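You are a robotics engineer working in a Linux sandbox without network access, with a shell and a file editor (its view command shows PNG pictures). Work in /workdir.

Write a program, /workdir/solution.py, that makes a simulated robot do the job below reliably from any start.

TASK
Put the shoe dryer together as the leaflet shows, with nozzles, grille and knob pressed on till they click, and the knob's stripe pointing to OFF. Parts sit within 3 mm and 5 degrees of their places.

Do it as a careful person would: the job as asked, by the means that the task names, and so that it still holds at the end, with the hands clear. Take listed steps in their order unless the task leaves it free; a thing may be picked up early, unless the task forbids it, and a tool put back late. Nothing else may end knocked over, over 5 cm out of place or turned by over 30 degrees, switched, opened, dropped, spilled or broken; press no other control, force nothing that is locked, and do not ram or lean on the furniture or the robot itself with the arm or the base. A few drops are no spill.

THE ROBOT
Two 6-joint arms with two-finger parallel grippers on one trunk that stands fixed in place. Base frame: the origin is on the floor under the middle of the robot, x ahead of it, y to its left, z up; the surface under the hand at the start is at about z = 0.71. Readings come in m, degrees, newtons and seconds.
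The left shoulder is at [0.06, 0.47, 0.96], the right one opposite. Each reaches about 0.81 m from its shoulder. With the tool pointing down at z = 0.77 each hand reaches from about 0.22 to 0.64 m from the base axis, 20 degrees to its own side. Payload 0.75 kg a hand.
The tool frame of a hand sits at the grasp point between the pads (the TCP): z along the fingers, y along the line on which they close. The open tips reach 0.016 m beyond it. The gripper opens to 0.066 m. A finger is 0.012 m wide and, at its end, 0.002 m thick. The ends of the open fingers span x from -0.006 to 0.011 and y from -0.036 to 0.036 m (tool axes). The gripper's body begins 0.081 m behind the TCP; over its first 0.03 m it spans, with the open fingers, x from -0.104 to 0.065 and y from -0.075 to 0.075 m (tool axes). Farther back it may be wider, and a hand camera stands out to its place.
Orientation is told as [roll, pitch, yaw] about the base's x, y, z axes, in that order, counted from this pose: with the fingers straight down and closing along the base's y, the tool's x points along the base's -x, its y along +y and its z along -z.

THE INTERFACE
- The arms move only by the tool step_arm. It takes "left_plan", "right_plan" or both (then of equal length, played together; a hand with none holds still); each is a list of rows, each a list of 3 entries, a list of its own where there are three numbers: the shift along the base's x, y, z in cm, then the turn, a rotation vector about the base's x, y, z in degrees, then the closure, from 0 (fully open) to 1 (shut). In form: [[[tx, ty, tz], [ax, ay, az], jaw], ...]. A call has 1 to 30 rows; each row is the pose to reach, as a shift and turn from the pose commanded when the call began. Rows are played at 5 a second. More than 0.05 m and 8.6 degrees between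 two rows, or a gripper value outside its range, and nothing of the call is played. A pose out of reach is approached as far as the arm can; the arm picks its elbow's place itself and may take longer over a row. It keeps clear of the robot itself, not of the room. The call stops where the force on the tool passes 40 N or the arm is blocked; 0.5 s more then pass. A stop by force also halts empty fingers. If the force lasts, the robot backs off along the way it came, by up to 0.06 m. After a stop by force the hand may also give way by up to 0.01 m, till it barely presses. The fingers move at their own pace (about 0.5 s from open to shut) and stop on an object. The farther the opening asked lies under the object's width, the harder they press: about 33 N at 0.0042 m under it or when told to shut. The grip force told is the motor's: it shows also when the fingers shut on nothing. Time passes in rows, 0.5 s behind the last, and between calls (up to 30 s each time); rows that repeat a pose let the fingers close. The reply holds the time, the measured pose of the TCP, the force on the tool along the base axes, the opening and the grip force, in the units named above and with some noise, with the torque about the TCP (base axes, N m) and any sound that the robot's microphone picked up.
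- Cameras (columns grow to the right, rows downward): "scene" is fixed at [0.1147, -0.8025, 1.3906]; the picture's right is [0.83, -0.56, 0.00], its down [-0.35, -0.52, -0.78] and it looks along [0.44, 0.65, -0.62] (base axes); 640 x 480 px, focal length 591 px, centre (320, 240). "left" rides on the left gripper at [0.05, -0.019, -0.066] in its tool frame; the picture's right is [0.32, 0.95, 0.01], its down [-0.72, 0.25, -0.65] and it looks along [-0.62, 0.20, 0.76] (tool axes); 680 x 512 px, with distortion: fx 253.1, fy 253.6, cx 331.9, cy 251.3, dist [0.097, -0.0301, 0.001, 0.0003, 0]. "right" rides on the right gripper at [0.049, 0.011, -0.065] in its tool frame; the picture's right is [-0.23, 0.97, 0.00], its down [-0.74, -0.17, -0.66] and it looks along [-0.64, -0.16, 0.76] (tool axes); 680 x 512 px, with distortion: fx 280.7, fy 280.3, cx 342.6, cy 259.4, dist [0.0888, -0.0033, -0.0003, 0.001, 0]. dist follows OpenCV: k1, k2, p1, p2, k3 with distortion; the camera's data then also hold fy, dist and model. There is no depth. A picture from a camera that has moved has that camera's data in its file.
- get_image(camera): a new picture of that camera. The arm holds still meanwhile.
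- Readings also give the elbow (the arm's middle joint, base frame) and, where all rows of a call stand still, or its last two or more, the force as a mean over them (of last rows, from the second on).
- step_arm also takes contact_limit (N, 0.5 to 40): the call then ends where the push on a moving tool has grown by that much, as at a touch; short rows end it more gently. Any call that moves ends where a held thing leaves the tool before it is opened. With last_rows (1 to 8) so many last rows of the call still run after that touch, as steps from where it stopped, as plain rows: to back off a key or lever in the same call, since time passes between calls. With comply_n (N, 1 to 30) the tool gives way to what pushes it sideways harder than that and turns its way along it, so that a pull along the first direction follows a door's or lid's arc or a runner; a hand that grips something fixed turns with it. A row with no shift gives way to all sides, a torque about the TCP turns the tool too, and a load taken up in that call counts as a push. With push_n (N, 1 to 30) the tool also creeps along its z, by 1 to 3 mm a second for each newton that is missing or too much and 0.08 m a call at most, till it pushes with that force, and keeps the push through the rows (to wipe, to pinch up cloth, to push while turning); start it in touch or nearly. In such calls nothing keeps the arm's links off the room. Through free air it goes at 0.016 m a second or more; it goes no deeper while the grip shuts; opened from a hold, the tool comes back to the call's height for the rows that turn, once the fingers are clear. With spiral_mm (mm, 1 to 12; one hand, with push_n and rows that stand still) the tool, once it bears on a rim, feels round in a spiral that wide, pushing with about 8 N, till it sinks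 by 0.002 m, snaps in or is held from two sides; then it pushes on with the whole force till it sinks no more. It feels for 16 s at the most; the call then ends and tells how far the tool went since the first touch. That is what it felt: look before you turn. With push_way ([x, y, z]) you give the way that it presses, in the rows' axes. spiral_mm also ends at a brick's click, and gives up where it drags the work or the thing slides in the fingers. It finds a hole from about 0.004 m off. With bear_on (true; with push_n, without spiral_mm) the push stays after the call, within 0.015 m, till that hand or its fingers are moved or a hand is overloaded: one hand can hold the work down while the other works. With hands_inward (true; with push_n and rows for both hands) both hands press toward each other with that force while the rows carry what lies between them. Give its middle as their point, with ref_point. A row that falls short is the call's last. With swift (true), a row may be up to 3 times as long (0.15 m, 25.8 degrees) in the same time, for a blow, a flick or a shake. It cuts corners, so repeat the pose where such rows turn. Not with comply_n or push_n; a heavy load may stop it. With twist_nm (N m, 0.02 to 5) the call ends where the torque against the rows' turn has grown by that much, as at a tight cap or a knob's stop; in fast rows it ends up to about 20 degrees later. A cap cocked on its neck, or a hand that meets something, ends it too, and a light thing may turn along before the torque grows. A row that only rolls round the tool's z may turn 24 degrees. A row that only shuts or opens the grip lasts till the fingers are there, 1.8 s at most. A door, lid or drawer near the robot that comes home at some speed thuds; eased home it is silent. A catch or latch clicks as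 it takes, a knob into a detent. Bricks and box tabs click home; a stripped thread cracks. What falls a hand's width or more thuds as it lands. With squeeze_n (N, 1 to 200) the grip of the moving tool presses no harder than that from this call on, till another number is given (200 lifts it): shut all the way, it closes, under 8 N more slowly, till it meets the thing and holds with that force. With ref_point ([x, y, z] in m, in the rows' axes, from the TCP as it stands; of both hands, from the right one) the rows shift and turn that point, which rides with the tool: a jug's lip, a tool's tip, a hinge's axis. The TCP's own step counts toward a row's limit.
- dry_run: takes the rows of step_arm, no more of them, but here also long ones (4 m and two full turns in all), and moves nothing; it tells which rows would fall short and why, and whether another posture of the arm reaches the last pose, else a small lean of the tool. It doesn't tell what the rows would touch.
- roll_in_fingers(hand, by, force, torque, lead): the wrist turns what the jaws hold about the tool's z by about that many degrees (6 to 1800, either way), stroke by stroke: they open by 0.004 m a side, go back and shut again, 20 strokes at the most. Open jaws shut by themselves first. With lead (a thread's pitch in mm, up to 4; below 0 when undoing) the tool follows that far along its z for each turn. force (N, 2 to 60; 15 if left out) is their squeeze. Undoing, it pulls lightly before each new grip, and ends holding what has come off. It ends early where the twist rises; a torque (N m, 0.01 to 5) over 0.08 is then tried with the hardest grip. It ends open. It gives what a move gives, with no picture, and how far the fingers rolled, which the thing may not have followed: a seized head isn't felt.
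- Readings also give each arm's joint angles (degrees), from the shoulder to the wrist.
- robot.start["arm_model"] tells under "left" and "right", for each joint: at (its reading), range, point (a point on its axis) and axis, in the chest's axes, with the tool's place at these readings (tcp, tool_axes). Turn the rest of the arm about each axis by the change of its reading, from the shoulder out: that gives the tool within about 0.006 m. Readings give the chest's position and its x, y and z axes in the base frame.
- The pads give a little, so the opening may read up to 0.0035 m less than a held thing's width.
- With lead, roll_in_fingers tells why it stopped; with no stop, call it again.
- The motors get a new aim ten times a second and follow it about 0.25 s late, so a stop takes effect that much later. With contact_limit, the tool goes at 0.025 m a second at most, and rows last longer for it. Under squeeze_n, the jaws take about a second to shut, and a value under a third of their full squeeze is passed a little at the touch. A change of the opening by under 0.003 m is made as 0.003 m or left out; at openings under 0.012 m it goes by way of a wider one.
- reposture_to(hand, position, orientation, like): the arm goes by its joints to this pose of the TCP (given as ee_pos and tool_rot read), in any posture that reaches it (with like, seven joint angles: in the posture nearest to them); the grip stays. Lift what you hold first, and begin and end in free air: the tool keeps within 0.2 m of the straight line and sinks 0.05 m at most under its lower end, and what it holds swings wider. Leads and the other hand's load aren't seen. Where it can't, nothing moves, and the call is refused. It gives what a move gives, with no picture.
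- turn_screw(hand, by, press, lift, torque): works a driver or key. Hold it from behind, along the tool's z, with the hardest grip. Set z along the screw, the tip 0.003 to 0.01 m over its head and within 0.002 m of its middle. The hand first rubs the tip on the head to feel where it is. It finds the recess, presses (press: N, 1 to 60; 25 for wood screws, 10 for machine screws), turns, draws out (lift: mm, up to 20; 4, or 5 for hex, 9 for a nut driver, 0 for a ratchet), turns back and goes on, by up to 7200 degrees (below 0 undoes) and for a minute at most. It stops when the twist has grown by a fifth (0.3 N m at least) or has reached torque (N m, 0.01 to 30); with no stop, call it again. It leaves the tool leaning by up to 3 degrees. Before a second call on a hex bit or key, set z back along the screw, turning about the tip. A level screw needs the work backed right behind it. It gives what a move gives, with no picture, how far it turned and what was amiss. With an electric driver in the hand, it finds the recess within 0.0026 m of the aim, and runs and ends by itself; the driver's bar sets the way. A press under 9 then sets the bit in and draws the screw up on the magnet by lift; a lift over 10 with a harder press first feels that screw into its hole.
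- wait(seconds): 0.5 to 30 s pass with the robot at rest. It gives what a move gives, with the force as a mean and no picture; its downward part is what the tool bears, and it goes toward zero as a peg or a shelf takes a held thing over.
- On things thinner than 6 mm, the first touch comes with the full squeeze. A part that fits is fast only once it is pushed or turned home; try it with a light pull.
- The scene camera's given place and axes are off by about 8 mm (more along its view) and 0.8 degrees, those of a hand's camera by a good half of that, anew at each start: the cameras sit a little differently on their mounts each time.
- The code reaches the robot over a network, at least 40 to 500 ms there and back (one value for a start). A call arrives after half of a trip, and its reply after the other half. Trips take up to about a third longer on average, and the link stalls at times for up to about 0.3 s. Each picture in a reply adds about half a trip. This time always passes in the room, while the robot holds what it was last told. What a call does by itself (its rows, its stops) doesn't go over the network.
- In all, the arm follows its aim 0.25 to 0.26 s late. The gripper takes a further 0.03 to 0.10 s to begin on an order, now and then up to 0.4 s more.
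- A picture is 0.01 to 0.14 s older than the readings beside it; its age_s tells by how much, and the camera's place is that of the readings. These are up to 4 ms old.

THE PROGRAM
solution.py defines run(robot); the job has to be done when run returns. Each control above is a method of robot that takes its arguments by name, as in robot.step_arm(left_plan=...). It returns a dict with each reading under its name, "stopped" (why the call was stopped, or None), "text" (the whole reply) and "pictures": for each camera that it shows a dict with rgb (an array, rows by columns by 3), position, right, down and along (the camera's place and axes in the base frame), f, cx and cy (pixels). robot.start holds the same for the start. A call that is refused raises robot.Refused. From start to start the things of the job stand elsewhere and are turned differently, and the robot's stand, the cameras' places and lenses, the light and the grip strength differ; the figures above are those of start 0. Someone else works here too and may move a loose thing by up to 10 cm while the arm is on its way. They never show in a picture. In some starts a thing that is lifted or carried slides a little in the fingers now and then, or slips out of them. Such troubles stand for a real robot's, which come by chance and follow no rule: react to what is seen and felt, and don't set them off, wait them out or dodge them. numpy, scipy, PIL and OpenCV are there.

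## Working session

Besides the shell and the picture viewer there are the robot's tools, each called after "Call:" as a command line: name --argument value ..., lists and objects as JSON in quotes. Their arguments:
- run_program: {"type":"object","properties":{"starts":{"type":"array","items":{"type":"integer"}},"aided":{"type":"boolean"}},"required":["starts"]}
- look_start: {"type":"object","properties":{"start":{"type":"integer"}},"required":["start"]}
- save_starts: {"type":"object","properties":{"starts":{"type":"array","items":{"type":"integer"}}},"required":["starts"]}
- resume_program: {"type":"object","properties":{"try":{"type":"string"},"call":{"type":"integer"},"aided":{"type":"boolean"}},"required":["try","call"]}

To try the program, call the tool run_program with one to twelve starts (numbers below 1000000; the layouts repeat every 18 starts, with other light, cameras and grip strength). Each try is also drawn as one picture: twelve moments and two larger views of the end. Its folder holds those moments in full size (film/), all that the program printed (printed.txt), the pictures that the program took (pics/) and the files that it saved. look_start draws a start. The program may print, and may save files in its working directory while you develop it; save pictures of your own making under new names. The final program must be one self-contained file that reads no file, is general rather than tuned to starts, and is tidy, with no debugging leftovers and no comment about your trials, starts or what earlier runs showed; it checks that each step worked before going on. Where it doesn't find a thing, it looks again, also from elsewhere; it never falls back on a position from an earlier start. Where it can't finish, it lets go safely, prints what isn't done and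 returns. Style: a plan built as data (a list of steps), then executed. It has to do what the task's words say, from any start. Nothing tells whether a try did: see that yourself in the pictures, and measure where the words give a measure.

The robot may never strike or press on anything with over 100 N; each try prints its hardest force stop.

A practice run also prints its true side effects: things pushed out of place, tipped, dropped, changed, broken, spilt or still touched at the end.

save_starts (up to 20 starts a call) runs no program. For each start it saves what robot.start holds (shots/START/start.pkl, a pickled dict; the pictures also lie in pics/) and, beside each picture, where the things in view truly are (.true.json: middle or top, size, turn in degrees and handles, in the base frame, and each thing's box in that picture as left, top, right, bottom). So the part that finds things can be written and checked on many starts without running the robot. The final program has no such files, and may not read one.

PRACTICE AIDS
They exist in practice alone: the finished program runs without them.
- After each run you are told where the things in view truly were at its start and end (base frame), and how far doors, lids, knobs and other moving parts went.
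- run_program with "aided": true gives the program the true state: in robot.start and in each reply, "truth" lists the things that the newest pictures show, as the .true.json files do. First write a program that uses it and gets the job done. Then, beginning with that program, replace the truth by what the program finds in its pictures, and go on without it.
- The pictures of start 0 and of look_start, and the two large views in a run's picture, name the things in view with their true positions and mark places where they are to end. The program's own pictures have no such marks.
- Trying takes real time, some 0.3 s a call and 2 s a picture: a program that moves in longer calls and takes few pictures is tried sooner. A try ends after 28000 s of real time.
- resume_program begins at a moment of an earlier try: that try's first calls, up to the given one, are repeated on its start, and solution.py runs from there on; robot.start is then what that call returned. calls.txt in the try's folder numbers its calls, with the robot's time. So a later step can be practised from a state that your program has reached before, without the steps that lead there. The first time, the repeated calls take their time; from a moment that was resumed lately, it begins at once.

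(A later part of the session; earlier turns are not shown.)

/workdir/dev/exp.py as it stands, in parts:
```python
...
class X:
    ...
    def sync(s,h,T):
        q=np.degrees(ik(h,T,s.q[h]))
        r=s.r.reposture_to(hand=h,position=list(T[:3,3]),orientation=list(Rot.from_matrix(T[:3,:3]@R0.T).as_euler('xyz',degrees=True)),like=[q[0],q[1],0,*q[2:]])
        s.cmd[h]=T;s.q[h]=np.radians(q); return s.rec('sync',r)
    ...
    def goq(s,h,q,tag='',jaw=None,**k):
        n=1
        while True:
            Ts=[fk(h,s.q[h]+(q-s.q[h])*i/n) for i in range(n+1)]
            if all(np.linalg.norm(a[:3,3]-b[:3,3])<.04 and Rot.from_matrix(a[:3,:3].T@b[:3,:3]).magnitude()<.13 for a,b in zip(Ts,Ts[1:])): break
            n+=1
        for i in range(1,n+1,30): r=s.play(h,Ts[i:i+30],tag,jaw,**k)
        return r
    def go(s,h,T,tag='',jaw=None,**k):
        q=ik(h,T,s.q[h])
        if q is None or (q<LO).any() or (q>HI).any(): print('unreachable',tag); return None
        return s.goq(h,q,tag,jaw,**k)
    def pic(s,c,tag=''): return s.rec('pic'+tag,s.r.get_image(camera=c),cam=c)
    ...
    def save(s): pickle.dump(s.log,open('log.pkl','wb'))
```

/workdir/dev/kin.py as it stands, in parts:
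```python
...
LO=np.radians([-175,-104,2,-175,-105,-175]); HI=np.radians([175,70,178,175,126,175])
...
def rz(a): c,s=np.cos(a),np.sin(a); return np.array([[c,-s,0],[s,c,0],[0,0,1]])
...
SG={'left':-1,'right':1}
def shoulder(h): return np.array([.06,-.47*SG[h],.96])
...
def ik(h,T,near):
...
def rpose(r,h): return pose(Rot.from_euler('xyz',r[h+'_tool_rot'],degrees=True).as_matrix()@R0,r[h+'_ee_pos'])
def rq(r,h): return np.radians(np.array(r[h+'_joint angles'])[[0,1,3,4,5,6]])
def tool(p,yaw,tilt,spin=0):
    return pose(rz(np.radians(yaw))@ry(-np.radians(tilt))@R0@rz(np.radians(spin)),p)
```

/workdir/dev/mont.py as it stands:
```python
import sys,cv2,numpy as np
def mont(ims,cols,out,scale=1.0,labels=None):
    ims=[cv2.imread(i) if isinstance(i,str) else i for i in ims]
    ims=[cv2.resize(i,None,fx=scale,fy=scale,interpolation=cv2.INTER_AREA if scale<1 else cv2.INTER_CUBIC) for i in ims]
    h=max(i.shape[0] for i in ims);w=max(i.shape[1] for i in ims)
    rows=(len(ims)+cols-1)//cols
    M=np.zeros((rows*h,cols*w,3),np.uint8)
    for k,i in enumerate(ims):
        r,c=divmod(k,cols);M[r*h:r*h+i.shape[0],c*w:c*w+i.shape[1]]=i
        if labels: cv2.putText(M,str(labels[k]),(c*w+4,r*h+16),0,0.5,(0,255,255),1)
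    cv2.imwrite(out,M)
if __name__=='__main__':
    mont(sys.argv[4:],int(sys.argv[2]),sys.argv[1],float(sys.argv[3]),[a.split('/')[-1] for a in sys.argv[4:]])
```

```bash
cd /workdir; python3 - <<'E'
import sys,pickle;sys.path.insert(0,'dev')
from kin import *
np.set_printoptions(precision=2,suppress=True,linewidth=200,floatmode='fixed',sign=' ')
A=pickle.load(open('runs/005_start0/log.pkl','rb'));B=pickle.load(open('runs/005_start1/log.pkl','rb'))
h='right';q0=A[0]['qc'][h]
for a,b in zip(A,B):
    o=[]
    for r in(a,b):
        q=ik(h,rpose(r,h),rq(r,h)); o.append(np.degrees(q-r['qc'][h]))
    print(a['tag'][:4],'%5.1f'%a['time_s'],'%5.1f'%np.degrees(a['qc'][h]-q0)[0],*o)
E
```

```text
sync   1.9   0.0 [ 0.18  0.16  0.17  0.14  0.17  0.15] [ 0.14  2.61 -0.17  0.06  0.35  0.01]
wait   3.2   0.0 [ 0.16  0.20  0.20  0.15  0.09  0.13] [ 0.15  2.55 -0.04  0.05  0.18  0.02]
wait   4.9   0.0 [ 0.16  0.20  0.20  0.15  0.09  0.13] [ 0.15  2.55 -0.04  0.05  0.18  0.02]
wait   9.7   0.0 [ 0.16  0.19  0.26  0.15  0.05  0.12] [ 0.15  2.55 -0.04  0.05  0.18  0.02]
stai  10.7   0.2 [-0.05  0.23  0.35  0.12 -0.09 -0.21] [-0.07  2.33  0.33 -0.04 -0.17 -0.17]
stai  11.7   0.4 [-0.11  0.18  0.55  0.06 -0.24 -0.47] [-0.28  2.11  0.52  0.10 -0.34 -0.46]
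stai  12.7   0.6 [-0.16  0.15  0.66  0.03 -0.03 -0.12] [-0.23  1.92  0.68  0.04  0.08 -0.44]
stai  13.6   0.8 [-0.00  0.13  0.73 -0.25 -0.09  0.36] [-0.20  1.79  0.69 -0.04 -0.00 -0.42]
stai  14.6   1.0 [ 0.01  0.27  0.81 -0.41 -0.22  0.33] [-0.29  1.53  0.98 -0.06 -0.23 -0.56]
stai  15.6   1.2 [-0.05  0.13  0.98 -0.59 -0.34  0.33] [-0.11  1.37  0.61 -0.36  0.07  0.23]
stai  16.5   1.4 [-0.15  0.12  0.95 -0.03 -0.45  0.03] [-0.14  1.18  0.80 -0.45 -0.13  0.02]
stai  17.5   1.6 [ 0.04  0.30  0.55 -0.18 -0.04  0.26] [-0.23  0.98  0.96  0.06 -0.24 -0.14]
stai  18.5   1.8 [-0.03  0.35  0.33 -0.27  0.32  0.12] [-0.21  0.76  0.70 -0.12  0.04 -0.15]
stai  19.5   2.0 [ 0.06  0.22  0.52 -0.24  0.13  0.11] [-0.17  0.52  0.97 -0.21 -0.21 -0.11]
stai  20.5   1.8 [ 0.27  0.38  0.41 -0.05  0.18  0.33] [ 0.11  0.74  0.69  0.04  0.04  0.22]
stai  21.4   1.6 [ 0.33  0.57  0.21 -0.01  0.41  0.42] [ 0.19  0.96  0.52  0.27  0.20  0.09]
stai  22.4   1.4 [ 0.40  0.80 -0.06 -0.34  0.69  0.43] [ 0.11  1.17  0.25  0.35  0.09  0.03]
stai  23.4   1.2 [ 0.23  0.99 -0.20 -0.06  0.55  0.12] [ 0.21  1.35  0.12  0.28  0.35  0.15]
stai  24.4   1.0 [ 0.19  1.18 -0.27  0.17  0.33 -0.02] [ 0.03  1.52  0.02  0.43  0.20 -0.08]
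stai  25.3   0.8 [ 0.19  1.37 -0.12  0.25  0.31 -0.01] [ 0.23  1.74  0.10 -0.13  0.13  0.23]
stai  26.3   0.6 [ 0.15  1.61  0.08 -0.07  0.10 -0.02] [ 0.15  1.94 -0.06  0.08  0.29  0.16]
stai  27.3   0.4 [ 0.10  1.82 -0.17 -0.09  0.34  0.21] [ 0.05  2.09 -0.10  0.26  0.29 -0.09]
stai  28.2   0.2 [ 0.20  2.01 -0.10  0.02  0.38  0.39] [ 0.17  2.36  0.10 -0.02  0.14  0.02]
stai  29.2   0.0 [ 0.09  2.20  0.12  0.22  0.37  0.13] [ 0.24  2.54 -0.01  0.05  0.26  0.30]
stai  30.2  -0.2 [ 0.15  2.42  0.17  0.02  0.12  0.03] [ 0.22  2.54  0.02  0.01  0.04  0.30]
stai  31.2  -0.4 [ 0.12  2.62  0.08  0.08  0.21  0.32] [ 0.15  2.55 -0.19  0.12  0.24  0.22]
stai  32.2  -0.6 [ 0.16  2.74 -0.04 -0.16  0.31  0.32] [ 0.31  2.69 -0.33 -0.28  0.45  0.38]
stai  33.2  -0.8 [ 0.09  2.70 -0.03 -0.19  0.22  0.09] [ 0.08  2.53 -0.06  0.22  0.13 -0.14]
stai  34.2  -1.0 [ 0.03  2.67  0.17  0.16  0.05 -0.05] [ 0.12  2.64 -0.34 -0.07  0.39  0.02]
stai  35.2  -1.2 [ 0.18  2.73 -0.08 -0.13  0.24  0.11] [ 0.07  2.49 -0.19  0.19  0.28 -0.14]
stai  36.4  -1.4 [ 0.16  2.75 -0.13 -0.11  0.36  0.25] [ 0.21  2.68 -0.35 -0.10  0.45  0.01]
stai  37.3  -1.6 [ 0.11  2.80 -0.08 -0.01  0.25  0.22] [ 0.18  2.69 -0.44  0.18  0.61  0.03]
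stai  38.3  -1.8 [ 0.19  2.65  0.00  0.01  0.11  0.37] [ 0.25  2.59 -0.16  0.02  0.22  0.14]
stai  39.3  -2.0 [ 0.22  2.87 -0.25 -0.12  0.32  0.40] [ 0.13  2.67 -0.28  0.18  0.34 -0.01]
wait  40.6  -2.0 [ 0.19  2.87 -0.25 -0.03  0.31  0.20] [ 0.13  2.67 -0.28  0.18  0.34 -0.01]
wait  42.4  -2.0 [ 0.19  2.87 -0.25 -0.03  0.31  0.20] [ 0.13  2.67 -0.28  0.18  0.34 -0.01]
wait  47.1  -2.0 [ 0.19  2.87 -0.25 -0.03  0.31  0.20] [ 0.13  2.66 -0.28  0.18  0.35 -0.01]
rand  48.3   1.6 [-0.00  2.71  0.76  0.30 -0.06 -0.32] [-0.12  2.65  0.28  0.19  0.49 -0.03]
wait  49.6   1.6 [ 0.14  2.71  0.69  0.06  0.02 -0.21] [-0.06  2.64  0.25  0.12  0.35  0.08]
wait  52.5   1.6 [ 0.14  2.71  0.69  0.06  0.02 -0.21] [-0.06  2.64  0.25  0.12  0.35  0.08]
rand  54.0   1.3 [ 0.04  0.19 -0.09 -0.21  0.15  0.07] [ 0.20  0.17 -0.21 -0.29  0.29  0.29]
wait  55.3   1.3 [ 0.04  0.23 -0.03 -0.20  0.07  0.07] [ 0.23  0.22 -0.07 -0.16  0.30  0.23]
wait  58.1   1.3 [ 0.04  0.23 -0.03 -0.20  0.07  0.07] [ 0.23  0.23 -0.06 -0.16  0.29  0.23]
rand  59.2   4.3 [-0.34  2.58 -0.30  0.63  0.19 -0.70] [-0.19  2.51 -0.36  0.41  0.16 -0.11]
wait  60.5   4.3 [-0.26  2.42 -0.04  0.22  0.30 -0.43] [-0.21  2.46 -0.26  0.32  0.09 -0.16]
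wait  63.3   4.3 [-0.26  2.42 -0.04  0.22  0.30 -0.43] [-0.21  2.46 -0.26  0.32  0.09 -0.16]
rand  64.7  -2.4 [ 0.03  0.07  0.85  0.15  0.48 -0.40] [ 0.44  0.34  0.76 -0.42  0.56  0.37]
wait  65.9  -2.4 [-0.06  0.21  0.56  0.14  0.54 -0.38] [ 0.39  0.41  0.63 -0.39  0.51  0.32]
wait  68.7  -2.4 [-0.06  0.21  0.56  0.14  0.54 -0.38] [ 0.39  0.41  0.63 -0.39  0.51  0.32]
rand  70.0   1.4 [-0.16  0.43 -0.29 -0.31 -0.06 -0.10] [ 0.00  0.93 -0.56 -0.37  0.32 -0.06]
wait  71.3   1.4 [-0.12  0.42 -0.22 -0.07 -0.04 -0.14] [-0.00  0.97 -0.37 -0.33  0.28 -0.08]
wait  74.1   1.4 [-0.12  0.42 -0.22 -0.07 -0.04 -0.14] [-0.00  0.97 -0.37 -0.33  0.28 -0.08]
rand  75.5   2.3 [-0.40  0.49  0.95  0.51  0.26 -0.43] [-0.08  0.90  0.48 -0.11  0.71  0.25]
wait  76.7   2.3 [-0.41  0.50  0.89  0.51  0.21 -0.45] [-0.10  0.86  0.56 -0.03  0.47 -0.11]
wait  79.5   2.3 [-0.41  0.50  0.89  0.51  0.21 -0.45] [-0.10  0.86  0.56 -0.03  0.47 -0.11]
rand  81.0  -0.2 [ 0.28  0.04 -0.05  0.14  0.12  0.08] [ 0.23  0.27 -0.21  0.16  0.05  0.02]
wait  82.3  -0.2 [ 0.28  0.06  0.02  0.14  0.24  0.09] [ 0.19  0.42 -0.13  0.20  0.12 -0.15]
wait  85.1  -0.2 [ 0.28  0.06  0.02  0.14  0.24  0.09] [ 0.19  0.42 -0.13  0.20  0.12 -0.15]
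rand  86.6   1.1 [-0.16  3.07 -0.20 -0.21  0.90 -0.12] [-0.16  2.42  1.10 -0.09  0.16 -0.34]
wait  87.9   1.1 [-0.14  3.07 -0.27 -0.16  0.76 -0.07] [-0.16  2.40  1.00 -0.13 -0.02 -0.32]
wait  90.7   1.1 [-0.14  3.07 -0.27 -0.16  0.76 -0.07] [-0.16  2.41  0.97 -0.13  0.00 -0.33]
sync  91.7   1.1 [-0.13  2.70 -0.16 -0.15  0.51 -0.02] [-0.16  2.41  0.97 -0.13  0.00 -0.33]
wait  93.5   1.1 [-0.14  2.69 -0.15 -0.14  0.51 -0.03] [-0.16  2.41  0.97 -0.13  0.00 -0.33]
```

```bash
cd /workdir; cat > dev/e1.py <<'E'
def run(robot):
    x=X(robot); h='right'
    r=x.sync(h,tool([.5,-.15,.95],35,25))
    x.go(h,tool([.5,-.15,.9],35,25),'go')
    q0=x.q[h].copy()
    for k in range(4): x.goq(h,q0,'zero')
    for k in list(range(1,25))+list(range(23,0,-1)):
        x.goq(h,q0+np.radians(.04*k)*np.array([1,0,0,0,0,0]),'w')
    q0=x.q[h].copy()
    for k in list(range(1,25)):
        x.goq(h,q0+np.radians(.06*k)*np.array([0,1,1,1,1,1]),'a')
    x.save()
E
cat dev/kin.py dev/exp.py dev/e1.py > solution.py
```

```text
(no output)
```

Call:
run_program --starts '[0]' --aided true

```text
start 0: the program ran to its end; ended at 77 s after 77 calls; force stops 0; side effects: none; picture: runs/006_start0/film.png
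truly, at the start (base frame, m): shoe dryer middle [0.504, -0.095, 0.751], turned -97.0 degrees; drip cup middle [0.449, 0.268, 0.726], turned -179.0 degrees; air pipe middle [0.61, 0.242, 0.775], turned 161.0 degrees; drip cup middle [0.53, 0.129, 0.726], turned -97.0 degrees; air pipe middle [0.608, 0.137, 0.775], turned -27.0 degrees; drip cup middle [0.386, -0.299, 0.726], turned 83.0 degrees; air pipe middle [0.529, -0.303, 0.775], turned 141.0 degrees; drip cup middle [0.421, -0.433, 0.726], turned -29.0 degrees; air pipe middle [0.5, -0.446, 0.775], turned -88.0 degrees; air filter middle [0.5, 0.382, 0.719], turned 154.0 degrees; scent cartridge middle [0.325, -0.299, 0.737], turned -166.0 degrees; air nozzle middle [0.366, 0.3, 0.728], turned 84.0 degrees; air nozzle middle [0.462, 0.137, 0.74], turned -97.0 degrees; air nozzle middle [0.37, -0.401, 0.736], turned -171.0 degrees; air nozzle middle [0.303, -0.389, 0.736], turned 25.0 degrees; filter grille middle [0.4, 0.145, 0.729], turned -97.0 degrees
truly, at the end (base frame, m): shoe dryer middle [0.504, -0.095, 0.751], turned -97.0 degrees; drip cup middle [0.449, 0.268, 0.726], turned -179.0 degrees; air pipe middle [0.61, 0.242, 0.775], turned 161.0 degrees; drip cup middle [0.53, 0.129, 0.726], turned -97.0 degrees; air pipe middle [0.608, 0.137, 0.775], turned -27.0 degrees; drip cup middle [0.386, -0.299, 0.726], turned 83.0 degrees; air pipe middle [0.529, -0.303, 0.775], turned 141.0 degrees; drip cup middle [0.421, -0.433, 0.726], turned -29.0 degrees; air pipe middle [0.5, -0.446, 0.775], turned -88.0 degrees; air filter middle [0.5, 0.382, 0.719], turned 154.0 degrees; scent cartridge middle [0.325, -0.299, 0.737], turned -166.0 degrees; air nozzle middle [0.366, 0.3, 0.728], turned 84.0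 degrees; air nozzle middle [0.462, 0.137, 0.74], turned -97.0 degrees; air nozzle middle [0.37, -0.401, 0.736], turned -171.0 degrees; air nozzle middle [0.303, -0.389, 0.736], turned 25.0 degrees; filter grille middle [0.4, 0.145, 0.729], turned -97.0 degrees
```

```bash
cd /workdir; python3 - <<'E'
import sys,pickle,glob;sys.path.insert(0,'dev')
from kin import *
np.set_printoptions(precision=1,suppress=True,linewidth=200,floatmode='fixed',sign=' ')
A=pickle.load(open(sorted(glob.glob('runs/*/log.pkl'))[-1],'rb'))
h='right';q0=A[1]['qc'][h];p0=A[1]['cmd'][h][:3,3];Z=rz(-q0[0])
for a in A:
    print(a['tag'][:1],Z@(a['cmd'][h][:3,3]-p0)*1e3,Z@(rpose(a,h)[:3,3]-p0)*1e3,np.degrees(rq(a,h)-q0),Z@a[h+'_wrist_force'])
E
```

```text
s [-0.0 -0.0 50.0] [-1.1  2.3 47.7] [ 0.3 -3.1 -4.9 -0.0  8.5  0.6] [ 0.5 -0.7  2.5]
g [ 0.0  0.0  0.0] [-1.2  1.5 -2.6] [ 0.2  0.3 -0.2 -0.0  0.4 -0.2] [ 1.3  0.9  2.4]
z [ 0.0  0.0  0.0] [-1.2  1.5 -3.0] [ 0.2  0.3 -0.1 -0.0  0.2 -0.2] [ 0.6  0.3  3.1]
z [ 0.0  0.0  0.0] [-1.2  1.5 -3.0] [ 0.2  0.3 -0.1 -0.0  0.2 -0.2] [ 0.4  0.3  2.2]
z [ 0.0  0.0  0.0] [-1.2  1.5 -3.0] [ 0.2  0.3 -0.1 -0.0  0.2 -0.2] [ 1.8  0.2  3.8]
z [ 0.0  0.0  0.0] [-1.2  1.5 -3.0] [ 0.2  0.3 -0.1 -0.0  0.2 -0.2] [ 1.1  0.0  2.6]
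w [ 0.0  0.4  0.0] [-1.2  1.5 -3.0] [ 0.2  0.3 -0.1 -0.0  0.2 -0.2] [ 0.6 -0.3  3.2]
w [ 0.0  0.8  0.0] [-1.2  1.4 -3.1] [ 0.1  0.3 -0.1 -0.0  0.2 -0.1] [ 0.6 -0.4  4.1]
w [ 0.0  1.1  0.0] [-1.5  1.0 -3.6] [ 0.2  0.4 -0.1 -0.1  0.2  0.1] [-0.9 -0.7  1.7]
w [ 0.0  1.5  0.0] [-1.5  1.0 -3.6] [ 0.2  0.4 -0.1 -0.1  0.2  0.1] [-0.8 -0.7  2.2]
w [ 0.0  1.9  0.0] [-1.2  1.9 -4.4] [ 0.3  0.4 -0.1 -0.2  0.2  0.3] [-2.3 -0.9  1.9]
w [ 0.0  2.3  0.0] [-1.4  2.7 -4.3] [ 0.4  0.4 -0.1 -0.3  0.2  0.4] [ 1.0 -0.5  1.3]
w [ 0.0  2.7  0.0] [-1.3  2.7 -4.3] [ 0.4  0.4 -0.1 -0.3  0.2  0.4] [ 1.5 -0.3  1.4]
w [ 0.0  3.0  0.0] [-1.3  2.6 -4.3] [ 0.4  0.4 -0.1 -0.3  0.2  0.4] [ 1.4  0.2  2.2]
w [ 0.0  3.4  0.0] [-1.4  3.5 -4.7] [ 0.5  0.4 -0.1 -0.4  0.2  0.6] [-2.1 -1.2  1.5]
w [-0.0  3.8  0.0] [-1.4  3.5 -4.7] [ 0.5  0.4 -0.1 -0.4  0.2  0.6] [-1.9 -0.5  1.3]
w [-0.0  4.2  0.0] [-1.4  4.6 -4.6] [ 0.5  0.4 -0.1 -0.1  0.2  0.1] [-1.5 -0.5  1.2]
w [-0.0  4.6  0.0] [-1.4  5.0 -5.2] [ 0.5  0.5 -0.1  0.1  0.3 -0.1] [-4.5  0.4  0.4]
w [-0.0  4.9  0.0] [-1.8  5.0 -5.3] [ 0.5  0.5 -0.1  0.1  0.4 -0.1] [-4.9 -1.1  0.8]
w [-0.0  5.3  0.0] [-1.9  5.0 -5.4] [ 0.5  0.5 -0.1  0.1  0.4 -0.1] [-4.1 -0.1  0.0]
w [-0.0  5.7  0.0] [-1.9  5.0 -5.4] [ 0.5  0.5 -0.1  0.1  0.4 -0.1] [-2.7  0.1  0.3]
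w [-0.0  6.1  0.0] [-1.9  5.0 -5.4] [ 0.5  0.5 -0.1  0.1  0.4 -0.1] [-1.5  0.6  1.2]
w [-0.0  6.5  0.0] [-1.9  5.0 -5.4] [ 0.5  0.5 -0.1  0.1  0.4 -0.1] [ 0.1  0.4  1.5]
w [-0.0  6.8  0.0] [-1.9  5.0 -5.4] [ 0.5  0.5 -0.1  0.1  0.4 -0.1] [-0.7  0.0  1.6]
w [-0.0  7.2  0.0] [-2.2  5.7 -5.3] [ 0.6  0.5 -0.1  0.1  0.4  0.0] [-2.5 -0.3  2.0]
w [-0.0  7.6  0.0] [-2.2  5.7 -5.3] [ 0.6  0.5 -0.1  0.1  0.4  0.0] [-3.9 -0.5  1.3]
w [-0.0  8.0  0.0] [-2.0  6.7 -5.5] [ 0.7  0.5 -0.1  0.1  0.4  0.1] [-3.0 -0.2  1.1]
w [-0.0  8.4  0.0] [-0.9  6.5 -5.1] [ 0.7  0.5  0.0  0.1  0.0 -0.2] [ 1.7 -0.1  2.4]
w [-0.0  8.7  0.0] [-0.9  6.7 -5.1] [ 0.7  0.5  0.0  0.1  0.0 -0.2] [ 1.5  0.4  1.8]
w [-0.0  9.1  0.0] [-0.9  6.7 -5.1] [ 0.7  0.5  0.0  0.1  0.0 -0.2] [ 0.6 -0.4  1.7]
w [-0.0  8.7  0.0] [-1.0  7.4 -4.8] [ 0.8  0.5  0.0  0.1  0.0 -0.2] [-1.7  0.2  2.3]
w [-0.0  8.4  0.0] [-0.9  7.5 -4.7] [ 0.8  0.5  0.0  0.1 -0.1 -0.2] [ 1.6 -0.5  2.7]
w [-0.0  8.0  0.0] [-0.9  7.5 -4.7] [ 0.8  0.5  0.0  0.1 -0.1 -0.2] [-0.3 -0.9  1.7]
w [-0.0  7.6  0.0] [-0.9  7.5 -4.7] [ 0.8  0.5  0.0  0.1 -0.1 -0.2] [ 0.6 -0.7  3.5]
w [-0.0  7.2  0.0] [-0.9  7.5 -4.8] [ 0.8  0.5  0.0  0.1 -0.1 -0.3] [ 1.3  0.9  2.2]
w [-0.0  6.8  0.0] [-2.0  7.4 -7.0] [ 0.8  0.5  0.3  0.1 -0.2 -0.4] [ 2.3  1.3  2.8]
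w [-0.0  6.5  0.0] [-3.4  7.2 -7.4] [ 0.8  0.5  0.3  0.1  0.2 -0.2] [-5.2  0.2  0.2]
w [-0.0  6.1  0.0] [-3.4  6.6 -7.5] [ 0.7  0.5  0.3  0.1  0.2 -0.2] [-6.7  0.0  0.4]
w [-0.0  5.7  0.0] [-3.2  6.5 -6.9] [ 0.7  0.5  0.1  0.1  0.4 -0.2] [-7.9 -0.1 -0.6]
w [-0.0  5.3  0.0] [-3.2  6.5 -6.8] [ 0.7  0.5  0.1  0.1  0.4 -0.2] [-7.1 -0.2 -0.2]
w [-0.0  4.9  0.0] [-3.2  6.5 -6.8] [ 0.7  0.5  0.1  0.1  0.4 -0.2] [-7.6  0.5 -0.4]
w [-0.0  4.6  0.0] [-3.1  5.6 -6.6] [ 0.6  0.5  0.1  0.1  0.4 -0.2] [-5.7 -0.2  0.8]
w [-0.0  4.2  0.0] [-3.1  5.0 -6.7] [ 0.5  0.5  0.1  0.2  0.4 -0.3] [-5.3 -0.1 -0.4]
w [-0.0  3.8  0.0] [-3.1  5.0 -6.7] [ 0.5  0.5  0.1  0.2  0.4 -0.3] [-4.0  0.2  0.2]
w [ 0.0  3.4  0.0] [-3.1  4.9 -6.7] [ 0.5  0.5  0.1  0.2  0.4 -0.3] [ 0.1 -0.6  2.3]
w [ 0.0  3.0  0.0] [-3.0  3.7 -6.6] [ 0.4  0.5  0.1  0.2  0.4 -0.5] [-1.8  0.8  1.9]
w [ 0.0  2.7  0.0] [-2.7  2.9 -6.6] [ 0.4  0.5  0.1 -0.1  0.3  0.2] [-1.7  0.2  1.7]
w [ 0.0  2.3  0.0] [-2.5  2.8 -6.5] [ 0.4  0.5  0.1 -0.2  0.2  0.2] [ 2.1  0.6  1.7]
w [ 0.0  1.9  0.0] [-2.5  2.8 -6.5] [ 0.4  0.5  0.1 -0.2  0.2  0.2] [-1.1  0.5  2.0]
w [ 0.0  1.5  0.0] [-2.5  2.8 -6.6] [ 0.4  0.5  0.1 -0.2  0.2  0.2] [-2.2  0.7  2.0]
w [ 0.0  1.1  0.0] [-2.5  2.8 -6.6] [ 0.4  0.5  0.1 -0.2  0.2  0.2] [-2.1 -0.6  1.4]
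w [ 0.0  0.8  0.0] [-2.5  2.1 -6.6] [ 0.3  0.5  0.1 -0.2  0.2  0.1] [-2.6  0.0  0.3]
w [ 0.0  0.4  0.0] [-2.5  2.1 -6.6] [ 0.3  0.5  0.1 -0.2  0.2  0.1] [-2.8 -0.7  1.5]
a [-0.6  0.5 -1.0] [-2.6  1.5 -7.1] [ 0.2  0.5  0.3 -0.2  0.0  0.0] [ 1.3  0.1  2.9]
a [-1.1  0.6 -2.1] [-3.1  1.5 -7.1] [ 0.2  0.5  0.3 -0.2  0.1  0.2] [-3.0  0.6  1.2]
a [-1.7  0.8 -3.1] [-3.2  1.6 -7.2] [ 0.2  0.5  0.3 -0.1  0.1  0.3] [-1.1  0.0  0.7]
a [-2.3  0.9 -4.1] [-4.3  1.8 -8.3] [ 0.2  0.5  0.5 -0.0  0.2  0.1] [ 0.5  1.0  3.2]
a [-2.9  1.1 -5.1] [-4.3  1.8 -8.3] [ 0.2  0.5  0.5 -0.0  0.2  0.5] [-1.1  0.8  1.3]
a [-3.5  1.2 -6.2] [-4.3  1.8 -8.3] [ 0.2  0.5  0.5 -0.0  0.2  0.5] [-0.3 -0.0  1.3]
a [-4.0  1.3 -7.2] [ -5.6   1.9 -11.4] [ 0.2  0.8  0.4 -0.0  0.5  0.5] [-4.6 -0.6  0.6]
a [-4.6  1.5 -8.2] [ -5.7   2.2 -11.9] [ 0.2  0.8  0.4  0.2  0.6  0.4] [-5.7  1.0  1.7]
a [-5.2  1.6 -9.2] [ -5.8   2.4 -12.0] [ 0.2  0.9  0.4  0.2  0.6  0.8] [-0.4  1.0  2.1]
a [ -5.8   1.7 -10.2] [ -8.0   2.8 -14.5] [ 0.2  0.9  0.9  0.5  0.4  0.5] [ 1.3  0.2  2.7]
a [ -6.4   1.9 -11.3] [ -8.0   2.8 -14.5] [ 0.2  0.8  0.9  0.6  0.4  0.8] [-0.2  0.6  2.1]
a [ -7.0   2.0 -12.3] [ -9.6   2.6 -16.9] [ 0.2  1.0  0.9  0.6  0.9  0.8] [-5.8  0.3  0.6]
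a [ -7.6   2.2 -13.3] [ -9.6   2.6 -16.9] [ 0.2  1.0  0.9  0.6  0.9  0.8] [-2.1 -0.5  2.4]
a [ -8.2   2.3 -14.3] [ -9.6   3.0 -16.9] [ 0.2  1.0  0.9  0.7  0.9  0.7] [ 0.3  0.5  2.4]
a [ -8.8   2.4 -15.3] [-10.1   3.1 -17.3] [ 0.2  1.0  1.1  0.7  0.8  0.8] [ 1.2 -0.9  3.5]
a [ -9.4   2.6 -16.3] [-11.5   3.3 -20.1] [ 0.2  1.2  1.1  0.7  1.1  1.2] [-4.4 -0.1  0.8]
a [-10.0   2.7 -17.3] [-11.6   3.5 -20.5] [ 0.2  1.2  1.1  0.8  1.0  1.2] [-2.0 -0.2  1.4]
a [-10.6   2.9 -18.3] [-11.9   3.2 -20.6] [ 0.2  1.2  1.2  0.8  1.0  1.2] [ 1.2 -0.7  2.8]
a [-11.2   3.0 -19.3] [-12.6   3.6 -21.7] [ 0.2  1.2  1.4  0.9  0.9  1.2] [ 0.5 -0.8  1.5]
a [-11.8   3.1 -20.3] [-13.8   3.4 -23.7] [ 0.2  1.4  1.4  0.9  1.2  1.2] [-5.1  0.4  1.2]
a [-12.5   3.3 -21.2] [-14.0   3.3 -24.0] [ 0.2  1.4  1.4  0.9  1.2  1.7] [ 1.1 -0.9  3.0]
a [-13.1   3.4 -22.2] [-14.4   3.7 -25.2] [ 0.2  1.4  1.6  1.0  1.0  1.5] [ 0.7  0.6  2.8]
a [-13.7   3.6 -23.2] [-16.7   4.8 -28.4] [ 0.2  1.7  1.6  1.6  1.6  1.2] [-6.3  0.7  0.7]
a [-14.3   3.7 -24.2] [-16.9   4.4 -28.9] [ 0.1  1.8  1.6  1.6  1.6  1.1] [-5.6  0.5  0.3]
```

```bash
cd /workdir
cat > dev/e1.py <<'E'
def run(robot):
    x=X(robot)
    D=np.array([t for t in robot.start['truth'] if t['name']=='shoe dryer'][0]['centre'])
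    rng=np.random.default_rng(1)
    park={h:tool([.33,-.55*SG[h],1.02],-15*SG[h],10) for h in SG}
    for h in SG: x.sync(h,park[h])
    x.pic('scene')
    def okT(h,T):
        q=ik(h,T,np.array([0,0,1,0,1,0]))
        return q is not None and (q>LO+.1).all() and (q<HI-.1).all() and q[2]>.5 and abs(q[3])<1.3 and q[4]>.15
    for h in SG:
        S=shoulder(h)
        n=0
        while n<22:
            p=np.array([rng.uniform(.28,.55),-SG[h]*rng.uniform(0,.45),rng.uniform(.91,1.0)])
            a=np.degrees(np.arctan2(*(p-S)[1::-1]))
            T=tool(p,a+rng.uniform(-70,70),rng.uniform(-30,35))
            if not okT(h,T): continue
            x.goq(h,ik(h,T,np.array([0,0,1,0,1,0])),'far'); x.pic(h); n+=1
        n=0;first=True
        for it in range(20000):
            p=D+np.array([rng.uniform(-.1,.04),rng.uniform(-.07,.07),rng.uniform(.09,.13)])
            a=np.degrees(np.arctan2(*(p-S)[1::-1]))
            T=tool(p,a*rng.uniform(0,1)+rng.uniform(-30,30),rng.uniform(-10,40))
            if not okT(h,T): continue
            if first: U=T.copy();U[2,3]=.94; x.go(h,U,'over'); first=False
            x.goq(h,ik(h,T,np.array([0,0,1,0,1,0])),'near',jaw=[0,0,0,0,1,0,0,0,.5][n%9]); x.pic(h); n+=1
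            if n==18: break
        x.goq(h,x.q[h]-[0,.2,0,0,0,0],'up',jaw=0)
        x.go(h,park[h])
    x.save()
E
cat dev/kin.py dev/exp.py dev/e1.py > solution.py
```

```text
(no output)
```

Call:
run_program --starts '[14,32,17]' --aided true

```text
start 14: the program ran to its end; ended at 256 s after 169 calls; force stops 0; side effects: none; picture: runs/007_start14/film.png
truly, at the start (base frame, m): shoe dryer middle [0.485, -0.021, 0.752], turned -90.0 degrees; drip cup middle [0.403, 0.287, 0.728], turned 91.0 degrees; air pipe middle [0.571, 0.294, 0.777], turned -21.0 degrees; drip cup middle [0.486, 0.204, 0.728], turned -90.0 degrees; air pipe middle [0.566, 0.225, 0.777], turned -35.0 degrees; drip cup middle [0.483, -0.286, 0.728], turned -44.0 degrees; air pipe middle [0.6, -0.262, 0.777], turned 155.0 degrees; drip cup middle [0.354, -0.244, 0.728], turned -144.0 degrees; air pipe middle [0.561, -0.361, 0.777], turned 21.0 degrees; air filter middle [0.314, 0.29, 0.728], turned 61.0 degrees; scent cartridge middle [0.519, -0.381, 0.738], turned -173.0 degrees; air nozzle middle [0.402, 0.429, 0.729], turned 31.0 degrees; air nozzle middle [0.409, 0.204, 0.742], turned -90.0 degrees; air nozzle middle [0.43, -0.204, 0.737], turned 43.0 degrees; air nozzle middle [0.375, -0.297, 0.737], turned -57.0 degrees; filter grille middle [0.34, 0.204, 0.73], turned -90.0 degrees
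truly, at the end (base frame, m): shoe dryer middle [0.485, -0.021, 0.752], turned -90.0 degrees; drip cup middle [0.403, 0.287, 0.728], turned 91.0 degrees; air pipe middle [0.571, 0.294, 0.777], turned -21.0 degrees; drip cup middle [0.486, 0.204, 0.728], turned -90.0 degrees; air pipe middle [0.566, 0.225, 0.777], turned -35.0 degrees; drip cup middle [0.483, -0.286, 0.728], turned -44.0 degrees; air pipe middle [0.6, -0.262, 0.777], turned 155.0 degrees; drip cup middle [0.354, -0.244, 0.728], turned -144.0 degrees; air pipe middle [0.561, -0.361, 0.777], turned 21.0 degrees; air filter middle [0.314, 0.29, 0.728], turned 61.0 degrees; scent cartridge middle [0.519, -0.381, 0.738], turned -173.0 degrees; air nozzle middle [0.402, 0.429, 0.729], turned 31.0 degrees; air nozzle middle [0.409, 0.204, 0.742], turned -90.0 degrees; air nozzle middle [0.43, -0.204, 0.737], turned 43.0 degrees; air nozzle middle [0.375, -0.297, 0.737], turned -57.0 degrees; filter grille middle [0.34, 0.204, 0.73], turned -90.0 degrees
1 is at the shoulder); short by 0.013 m and 3.0 degrees)']
!! far None ['left hand out of reach, approached as far as the arm can: row 5 (row 5: joint 4, 5 at its end (1 is at the shoulder); short by 0.027 m and 7.0 degrees)']
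!! far None ['left hand out of reach, approached as far as the arm can: row 1 (row 1: joint 4, 5 at its end (1 is at the shoulder); short by 0.005 m and 5.0 degrees)']
!! far None ['left hand out of reach, approached as far as the arm can: row 4 (row 4: the arm is stretched; short by 0.01 m and 2.0 degrees)']
!! far None ['left hand out of reach, approached as far as the arm can: row 6 (row 6: joint 6 at its end (1 is at the shoulder); short by 0.014 m and 7.0 degrees)']
!! far None ['left hand out of reach, approached as far as the arm can: row 10 (row 10: joint 6 at its end (1 is at the shoulder); short by 0.013 m and 4.0 degrees)']
!! far None ['left hand out of reach, approached as far as the arm can: row 9 (row 9: joint 5 at its end (1 is at the shoulder); short by 0.012 m and 2.0 degrees)']
!! far None ['left hand out of reach, approached as far as the arm can: row 9 (row 9: joint 5 at its end (1 is at the shoulder); short by 0.041 m and 4.0 degrees)']
!! far None ['left hand out of reach, approached as far as the arm can: row 1 (row 1: joint 5 at its end (1 is at the shoulder); short by 0.009 m and 4.0 degrees)']
!! far None ['left hand out of reach, approached as far as the arm can: row 1 (row 1: joint 5 at its end (1 is at the shoulder); short by 0.006 m and 4.0 degrees)']
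!! far None ['left hand out of reach, approached as far as the arm can: row 6 (row 6: joint 6 at its end (1 is at the shoulder); short by 0.026 m and 7.0 degrees)']
!! far None ['left hand out of reach, approached as far as the arm can: row 2 (row 2: joint 6 at its end (1 is at the shoulder); short by 0.023 m and 3.0 degrees)']
!! over None ['left hand out of reach, approached as far as the arm can: row 1 (row 1: joint 6 at its end (1 is at the shoulder); short by 0.034 m and 1.0 degrees)']
!! near None ['left hand out of reach, approached as far as the arm can: row 4 (row 4: the arm is stretched; short by 0.016 m and 5.0 degrees)']
!! near None ['left hand out of reach, approached as far as the arm can: row 2 (row 2: joint 6 at its end (1 is at the shoulder); short by 0.007 m and 3.0 degrees)']
!!  None ['left hand out of reach, approached as far as the arm can: row 21 (row 21: joint 5 at its end (1 is at the shoulder); short by 0.01 m and 1.0 degrees)']

start 32: the program ran to its end; ended at 223 s after 169 calls; force stops 0; side effects: none; picture: runs/007_start32/film.png
truly, at the start (base frame, m): shoe dryer middle [0.485, -0.021, 0.752], turned -90.0 degrees; drip cup middle [0.403, 0.287, 0.728], turned 91.0 degrees; air pipe middle [0.571, 0.294, 0.777], turned -21.0 degrees; drip cup middle [0.486, 0.204, 0.728], turned -90.0 degrees; air pipe middle [0.566, 0.225, 0.777], turned -35.0 degrees; drip cup middle [0.483, -0.286, 0.728], turned -44.0 degrees; air pipe middle [0.6, -0.262, 0.777], turned 155.0 degrees; drip cup middle [0.354, -0.244, 0.728], turned -144.0 degrees; air pipe middle [0.561, -0.361, 0.777], turned 21.0 degrees; air filter middle [0.314, 0.29, 0.728], turned 61.0 degrees; scent cartridge middle [0.519, -0.381,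 0.738], turned -173.0 degrees; air nozzle middle [0.402, 0.429, 0.729], turned 31.0 degrees; air nozzle middle [0.409, 0.204, 0.742], turned -90.0 degrees; air nozzle middle [0.43, -0.204, 0.737], turned 43.0 degrees; air nozzle middle [0.375, -0.297, 0.737], turned -57.0 degrees; filter grille middle [0.34, 0.204, 0.73], turned -90.0 degrees
truly, at the end (base frame, m): shoe dryer middle [0.485, -0.021, 0.752], turned -90.0 degrees; drip cup middle [0.403, 0.287, 0.728], turned 91.0 degrees; air pipe middle [0.571, 0.294, 0.777], turned -21.0 degrees; drip cup middle [0.486, 0.204, 0.728], turned -90.0 degrees; air pipe middle [0.566, 0.225, 0.777], turned -35.0 degrees; drip cup middle [0.483, -0.286, 0.728], turned -44.0 degrees; air pipe middle [0.6, -0.262, 0.777], turned 155.0 degrees; drip cup middle [0.354, -0.244, 0.728], turned -144.0 degrees; air pipe middle [0.561, -0.361, 0.777], turned 21.0 degrees; air filter middle [0.314, 0.29, 0.728], turned 61.0 degrees; scent cartridge middle [0.519, -0.381, 0.738], turned -173.0 degrees; air nozzle middle [0.402, 0.429, 0.729], turned 31.0 degrees; air nozzle middle [0.409, 0.204, 0.742], turned -90.0 degrees; air nozzle middle [0.43, -0.204, 0.737], turned 43.0 degrees; air nozzle middle [0.375, -0.297, 0.737], turned -57.0 degrees; filter grille middle [0.34, 0.204, 0.73], turned -90.0 degrees
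!! far None ['left hand out of reach, approached as far as the arm can: row 2 (row 2: joint 4 at its end (1 is at the shoulder); short by 0.013 m and 3.0 degrees)']
!! far None ['left hand out of reach, approached as far as the arm can: row 4 (row 4: joint 4 at its end (1 is at the shoulder); short by 0.008 m and 3.0 degrees)']
!! far None ['left hand out of reach, approached as far as the arm can: row 2 (row 2: joint 4, 5 at its end (1 is at the shoulder); short by 0.01 m and 8.0 degrees)']
!! far None ['left hand out of reach, approached as far as the arm can: row 4 (row 4: joint 5 at its end (1 is at the shoulder); short by 0.004 m and 0.0 degrees)']
!! far None ['left hand out of reach, approached as far as the arm can: row 6 (row 6: joint 6 at its end (1 is at the shoulder); short by 0.007 m and 4.0 degrees)']
!! far None ['left hand out of reach, approached as far as the arm can: row 10 (row 10: joint 6 at its end (1 is at the shoulder); short by 0.011 m and 4.0 degrees)']
!! far None ['left hand out of reach, approached as far as the arm can: row 9 (row 9: joint 5 at its end (1 is at the shoulder); short by 0.011 m and 1.0 degrees)']
!! far None ['left hand out of reach, approached as far as the arm can: row 1 (row 1: joint 5 at its end (1 is at the shoulder); short by 0.01 m and 4.0 degrees)']
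!! far None ['left hand out of reach, approached as far as the arm can: row 2 (row 2: joint 5 at its end (1 is at the shoulder); short by 0.013 m and 7.0 degrees)']
!! far None ['left hand out of reach, approached as far as the arm can: row 5 (row 5: joint 6 at its end (1 is at the shoulder); short by 0.007 m and 2.0 degrees)']
!! far None ['left hand out of reach, approached as far as the arm can: row 3 (row 3: joint 6 at its end (1 is at the shoulder); short by 0.02 m and 3.0 degrees)']
!! over None ['left hand out of reach, approached as far as the arm can: row 1 (row 1: joint 6 at its end (1 is at the shoulder); short by 0.03 m and 0.0 degrees)']
!! near None ['left hand out of reach, approached as far as the arm can: row 2 (row 2: joint 6 at its end (1 is at the shoulder); short by 0.004 m and 1.0 degrees)']
!!  None ['left hand out of reach, approached as far as the arm can: row 21 (row 21: joint 5, 6 at its end (1 is at the shoulder); short by 0.018 m and 2.0 degrees)']

start 17: the program ran to its end; ended at 262 s after 169 calls; force stops 0; side effects: none; picture: runs/007_start17/film.png
truly, at the start (base frame, m): shoe dryer middle [0.466, -0.021, 0.752], turned -83.0 degrees; drip cup middle [0.268, 0.383, 0.723], turned 5.0 degrees; air pipe middle [0.512, 0.306, 0.776], turned 141.0 degrees; drip cup middle [0.44, 0.203, 0.727], turned -83.0 degrees; air pipe middle [0.513, 0.211, 0.776], turned 162.0 degrees; drip cup middle [0.515, -0.267, 0.727], turned 106.0 degrees; air pipe middle [0.628, -0.255, 0.776], turned -80.0 degrees; drip cup middle [0.488, -0.358, 0.727], turned 65.0 degrees; air pipe middle [0.581, -0.379, 0.776], turned 47.0 degrees; air filter middle [0.44, 0.35, 0.728], turned 46.0 degrees; scent cartridge middle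 [0.384, -0.192, 0.738], turned -157.0 degrees; air nozzle middle [0.336, 0.36, 0.737], turned -149.0 degrees; air nozzle middle [0.366, 0.194, 0.741], turned -83.0 degrees; air nozzle middle [0.351, -0.353, 0.737], turned -37.0 degrees; air nozzle middle [0.504, -0.195, 0.737], turned -133.0 degrees; filter grille middle [0.298, 0.186, 0.729], turned -83.0 degrees
truly, at the end (base frame, m): shoe dryer middle [0.466, -0.021, 0.752], turned -83.0 degrees; drip cup middle [0.268, 0.383, 0.723], turned 5.0 degrees; air pipe middle [0.512, 0.306, 0.776], turned 141.0 degrees; drip cup middle [0.44, 0.203, 0.727], turned -83.0 degrees; air pipe middle [0.513, 0.211, 0.776], turned 162.0 degrees; drip cup middle [0.515, -0.267, 0.727], turned 106.0 degrees; air pipe middle [0.628, -0.255, 0.776], turned -80.0 degrees; drip cup middle [0.488, -0.358, 0.727], turned 65.0 degrees; air pipe middle [0.581, -0.379, 0.776], turned 47.0 degrees; air filter middle [0.44, 0.35, 0.728], turned 46.0 degrees; scent cartridge middle [0.384, -0.192, 0.738], turned -157.0 degrees; air nozzle middle [0.336, 0.36, 0.737], turned -149.0 degrees; air nozzle middle [0.366, 0.194, 0.741], turned -83.0 degrees; air nozzle middle [0.351, -0.353, 0.737], turned -37.0 degrees; air nozzle middle [0.504, -0.195, 0.737], turned -133.0 degrees; filter grille middle [0.298, 0.186, 0.729], turned -83.0 degrees
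!! far None ['left hand out of reach, approached as far as the arm can: row 2 (row 2: joint 4 at its end (1 is at the shoulder); short by 0.013 m and 3.0 degrees)']
!! far None ['left hand out of reach, approached as far as the arm can: row 4 (row 4: joint 4 at its end (1 is at the shoulder); short by 0.008 m and 3.0 degrees)']
!! far None ['left hand out of reach, approached as far as the arm can: row 2 (row 2: joint 4, 5 at its end (1 is at the shoulder); short by 0.005 m and 5.0 degrees)']
!! far None ['left hand out of reach, approached as far as the arm can: row 4 (row 4: joint 5 at its end (1 is at the shoulder); short by 0.005 m and 1.0 degrees)']
!! far None ['left hand out of reach, approached as far as the arm can: row 7 (row 7: joint 6 at its end (1 is at the shoulder); short by 0.014 m and 8.0 degrees)']
!! far None ['left hand out of reach, approached as far as the arm can: row 10 (row 10: joint 6 at its end (1 is at the shoulder); short by 0.011 m and 4.0 degrees)']
!! far None ['left hand out of reach, approached as far as the arm can: row 1 (row 1: joint 5 at its end (1 is at the shoulder); short by 0.01 m and 4.0 degrees)']
!! far None ['left hand out of reach, approached as far as the arm can: row 2 (row 2: joint 5 at its end (1 is at the shoulder); short by 0.012 m and 7.0 degrees)']
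!! far None ['left hand out of reach, approached as far as the arm can: row 6 (row 6: joint 6 at its end (1 is at the shoulder); short by 0.026 m and 7.0 degrees)']
!! far None ['left hand out of reach, approached as far as the arm can: row 3 (row 3: joint 6 at its end (1 is at the shoulder); short by 0.011 m and 2.0 degrees)']
!! over None ['left hand out of reach, approached as far as the arm can: row 1 (row 1: joint 6 at its end (1 is at the shoulder); short by 0.025 m and 0.0 degrees)']
!! near None ['left hand out of reach, approached as far as the arm can: row 6 (row 6: joint 6 at its end (1 is at the shoulder); short by 0.011 m and 8.0 degrees)']
!! near None ['left hand out of reach, approached as far as the arm can: row 4 (row 4: joint 5 at its end (1 is at the shoulder); short by 0.009 m and 3.0 degrees)']
!! near None ['left hand out of reach, approached as far as the arm can: row 8 (row 8: joint 6 at its end (1 is at the shoulder); short by 0.01 m and 9.0 degrees)']
!! near None ['left hand out of reach, approached as far as the arm can: row 9 (row 9: joint 6 at its end (1 is at the shoulder); short by 0.008 m and 8.0 degrees)']
```

```bash
cd /workdir; df -h . | tail -1; ls runs; python3 dev/mont.py view/a.png 6 0.5 $(ls runs/007_start14/pics/*.png | awk 'NR%4==0' | head -24)
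```

```text
/dev/vda        252G  2.0G   80G   3% /
002_start1
003_start0
005_start0
005_start1
006_start0
007_start14
007_start17
007_start32
```

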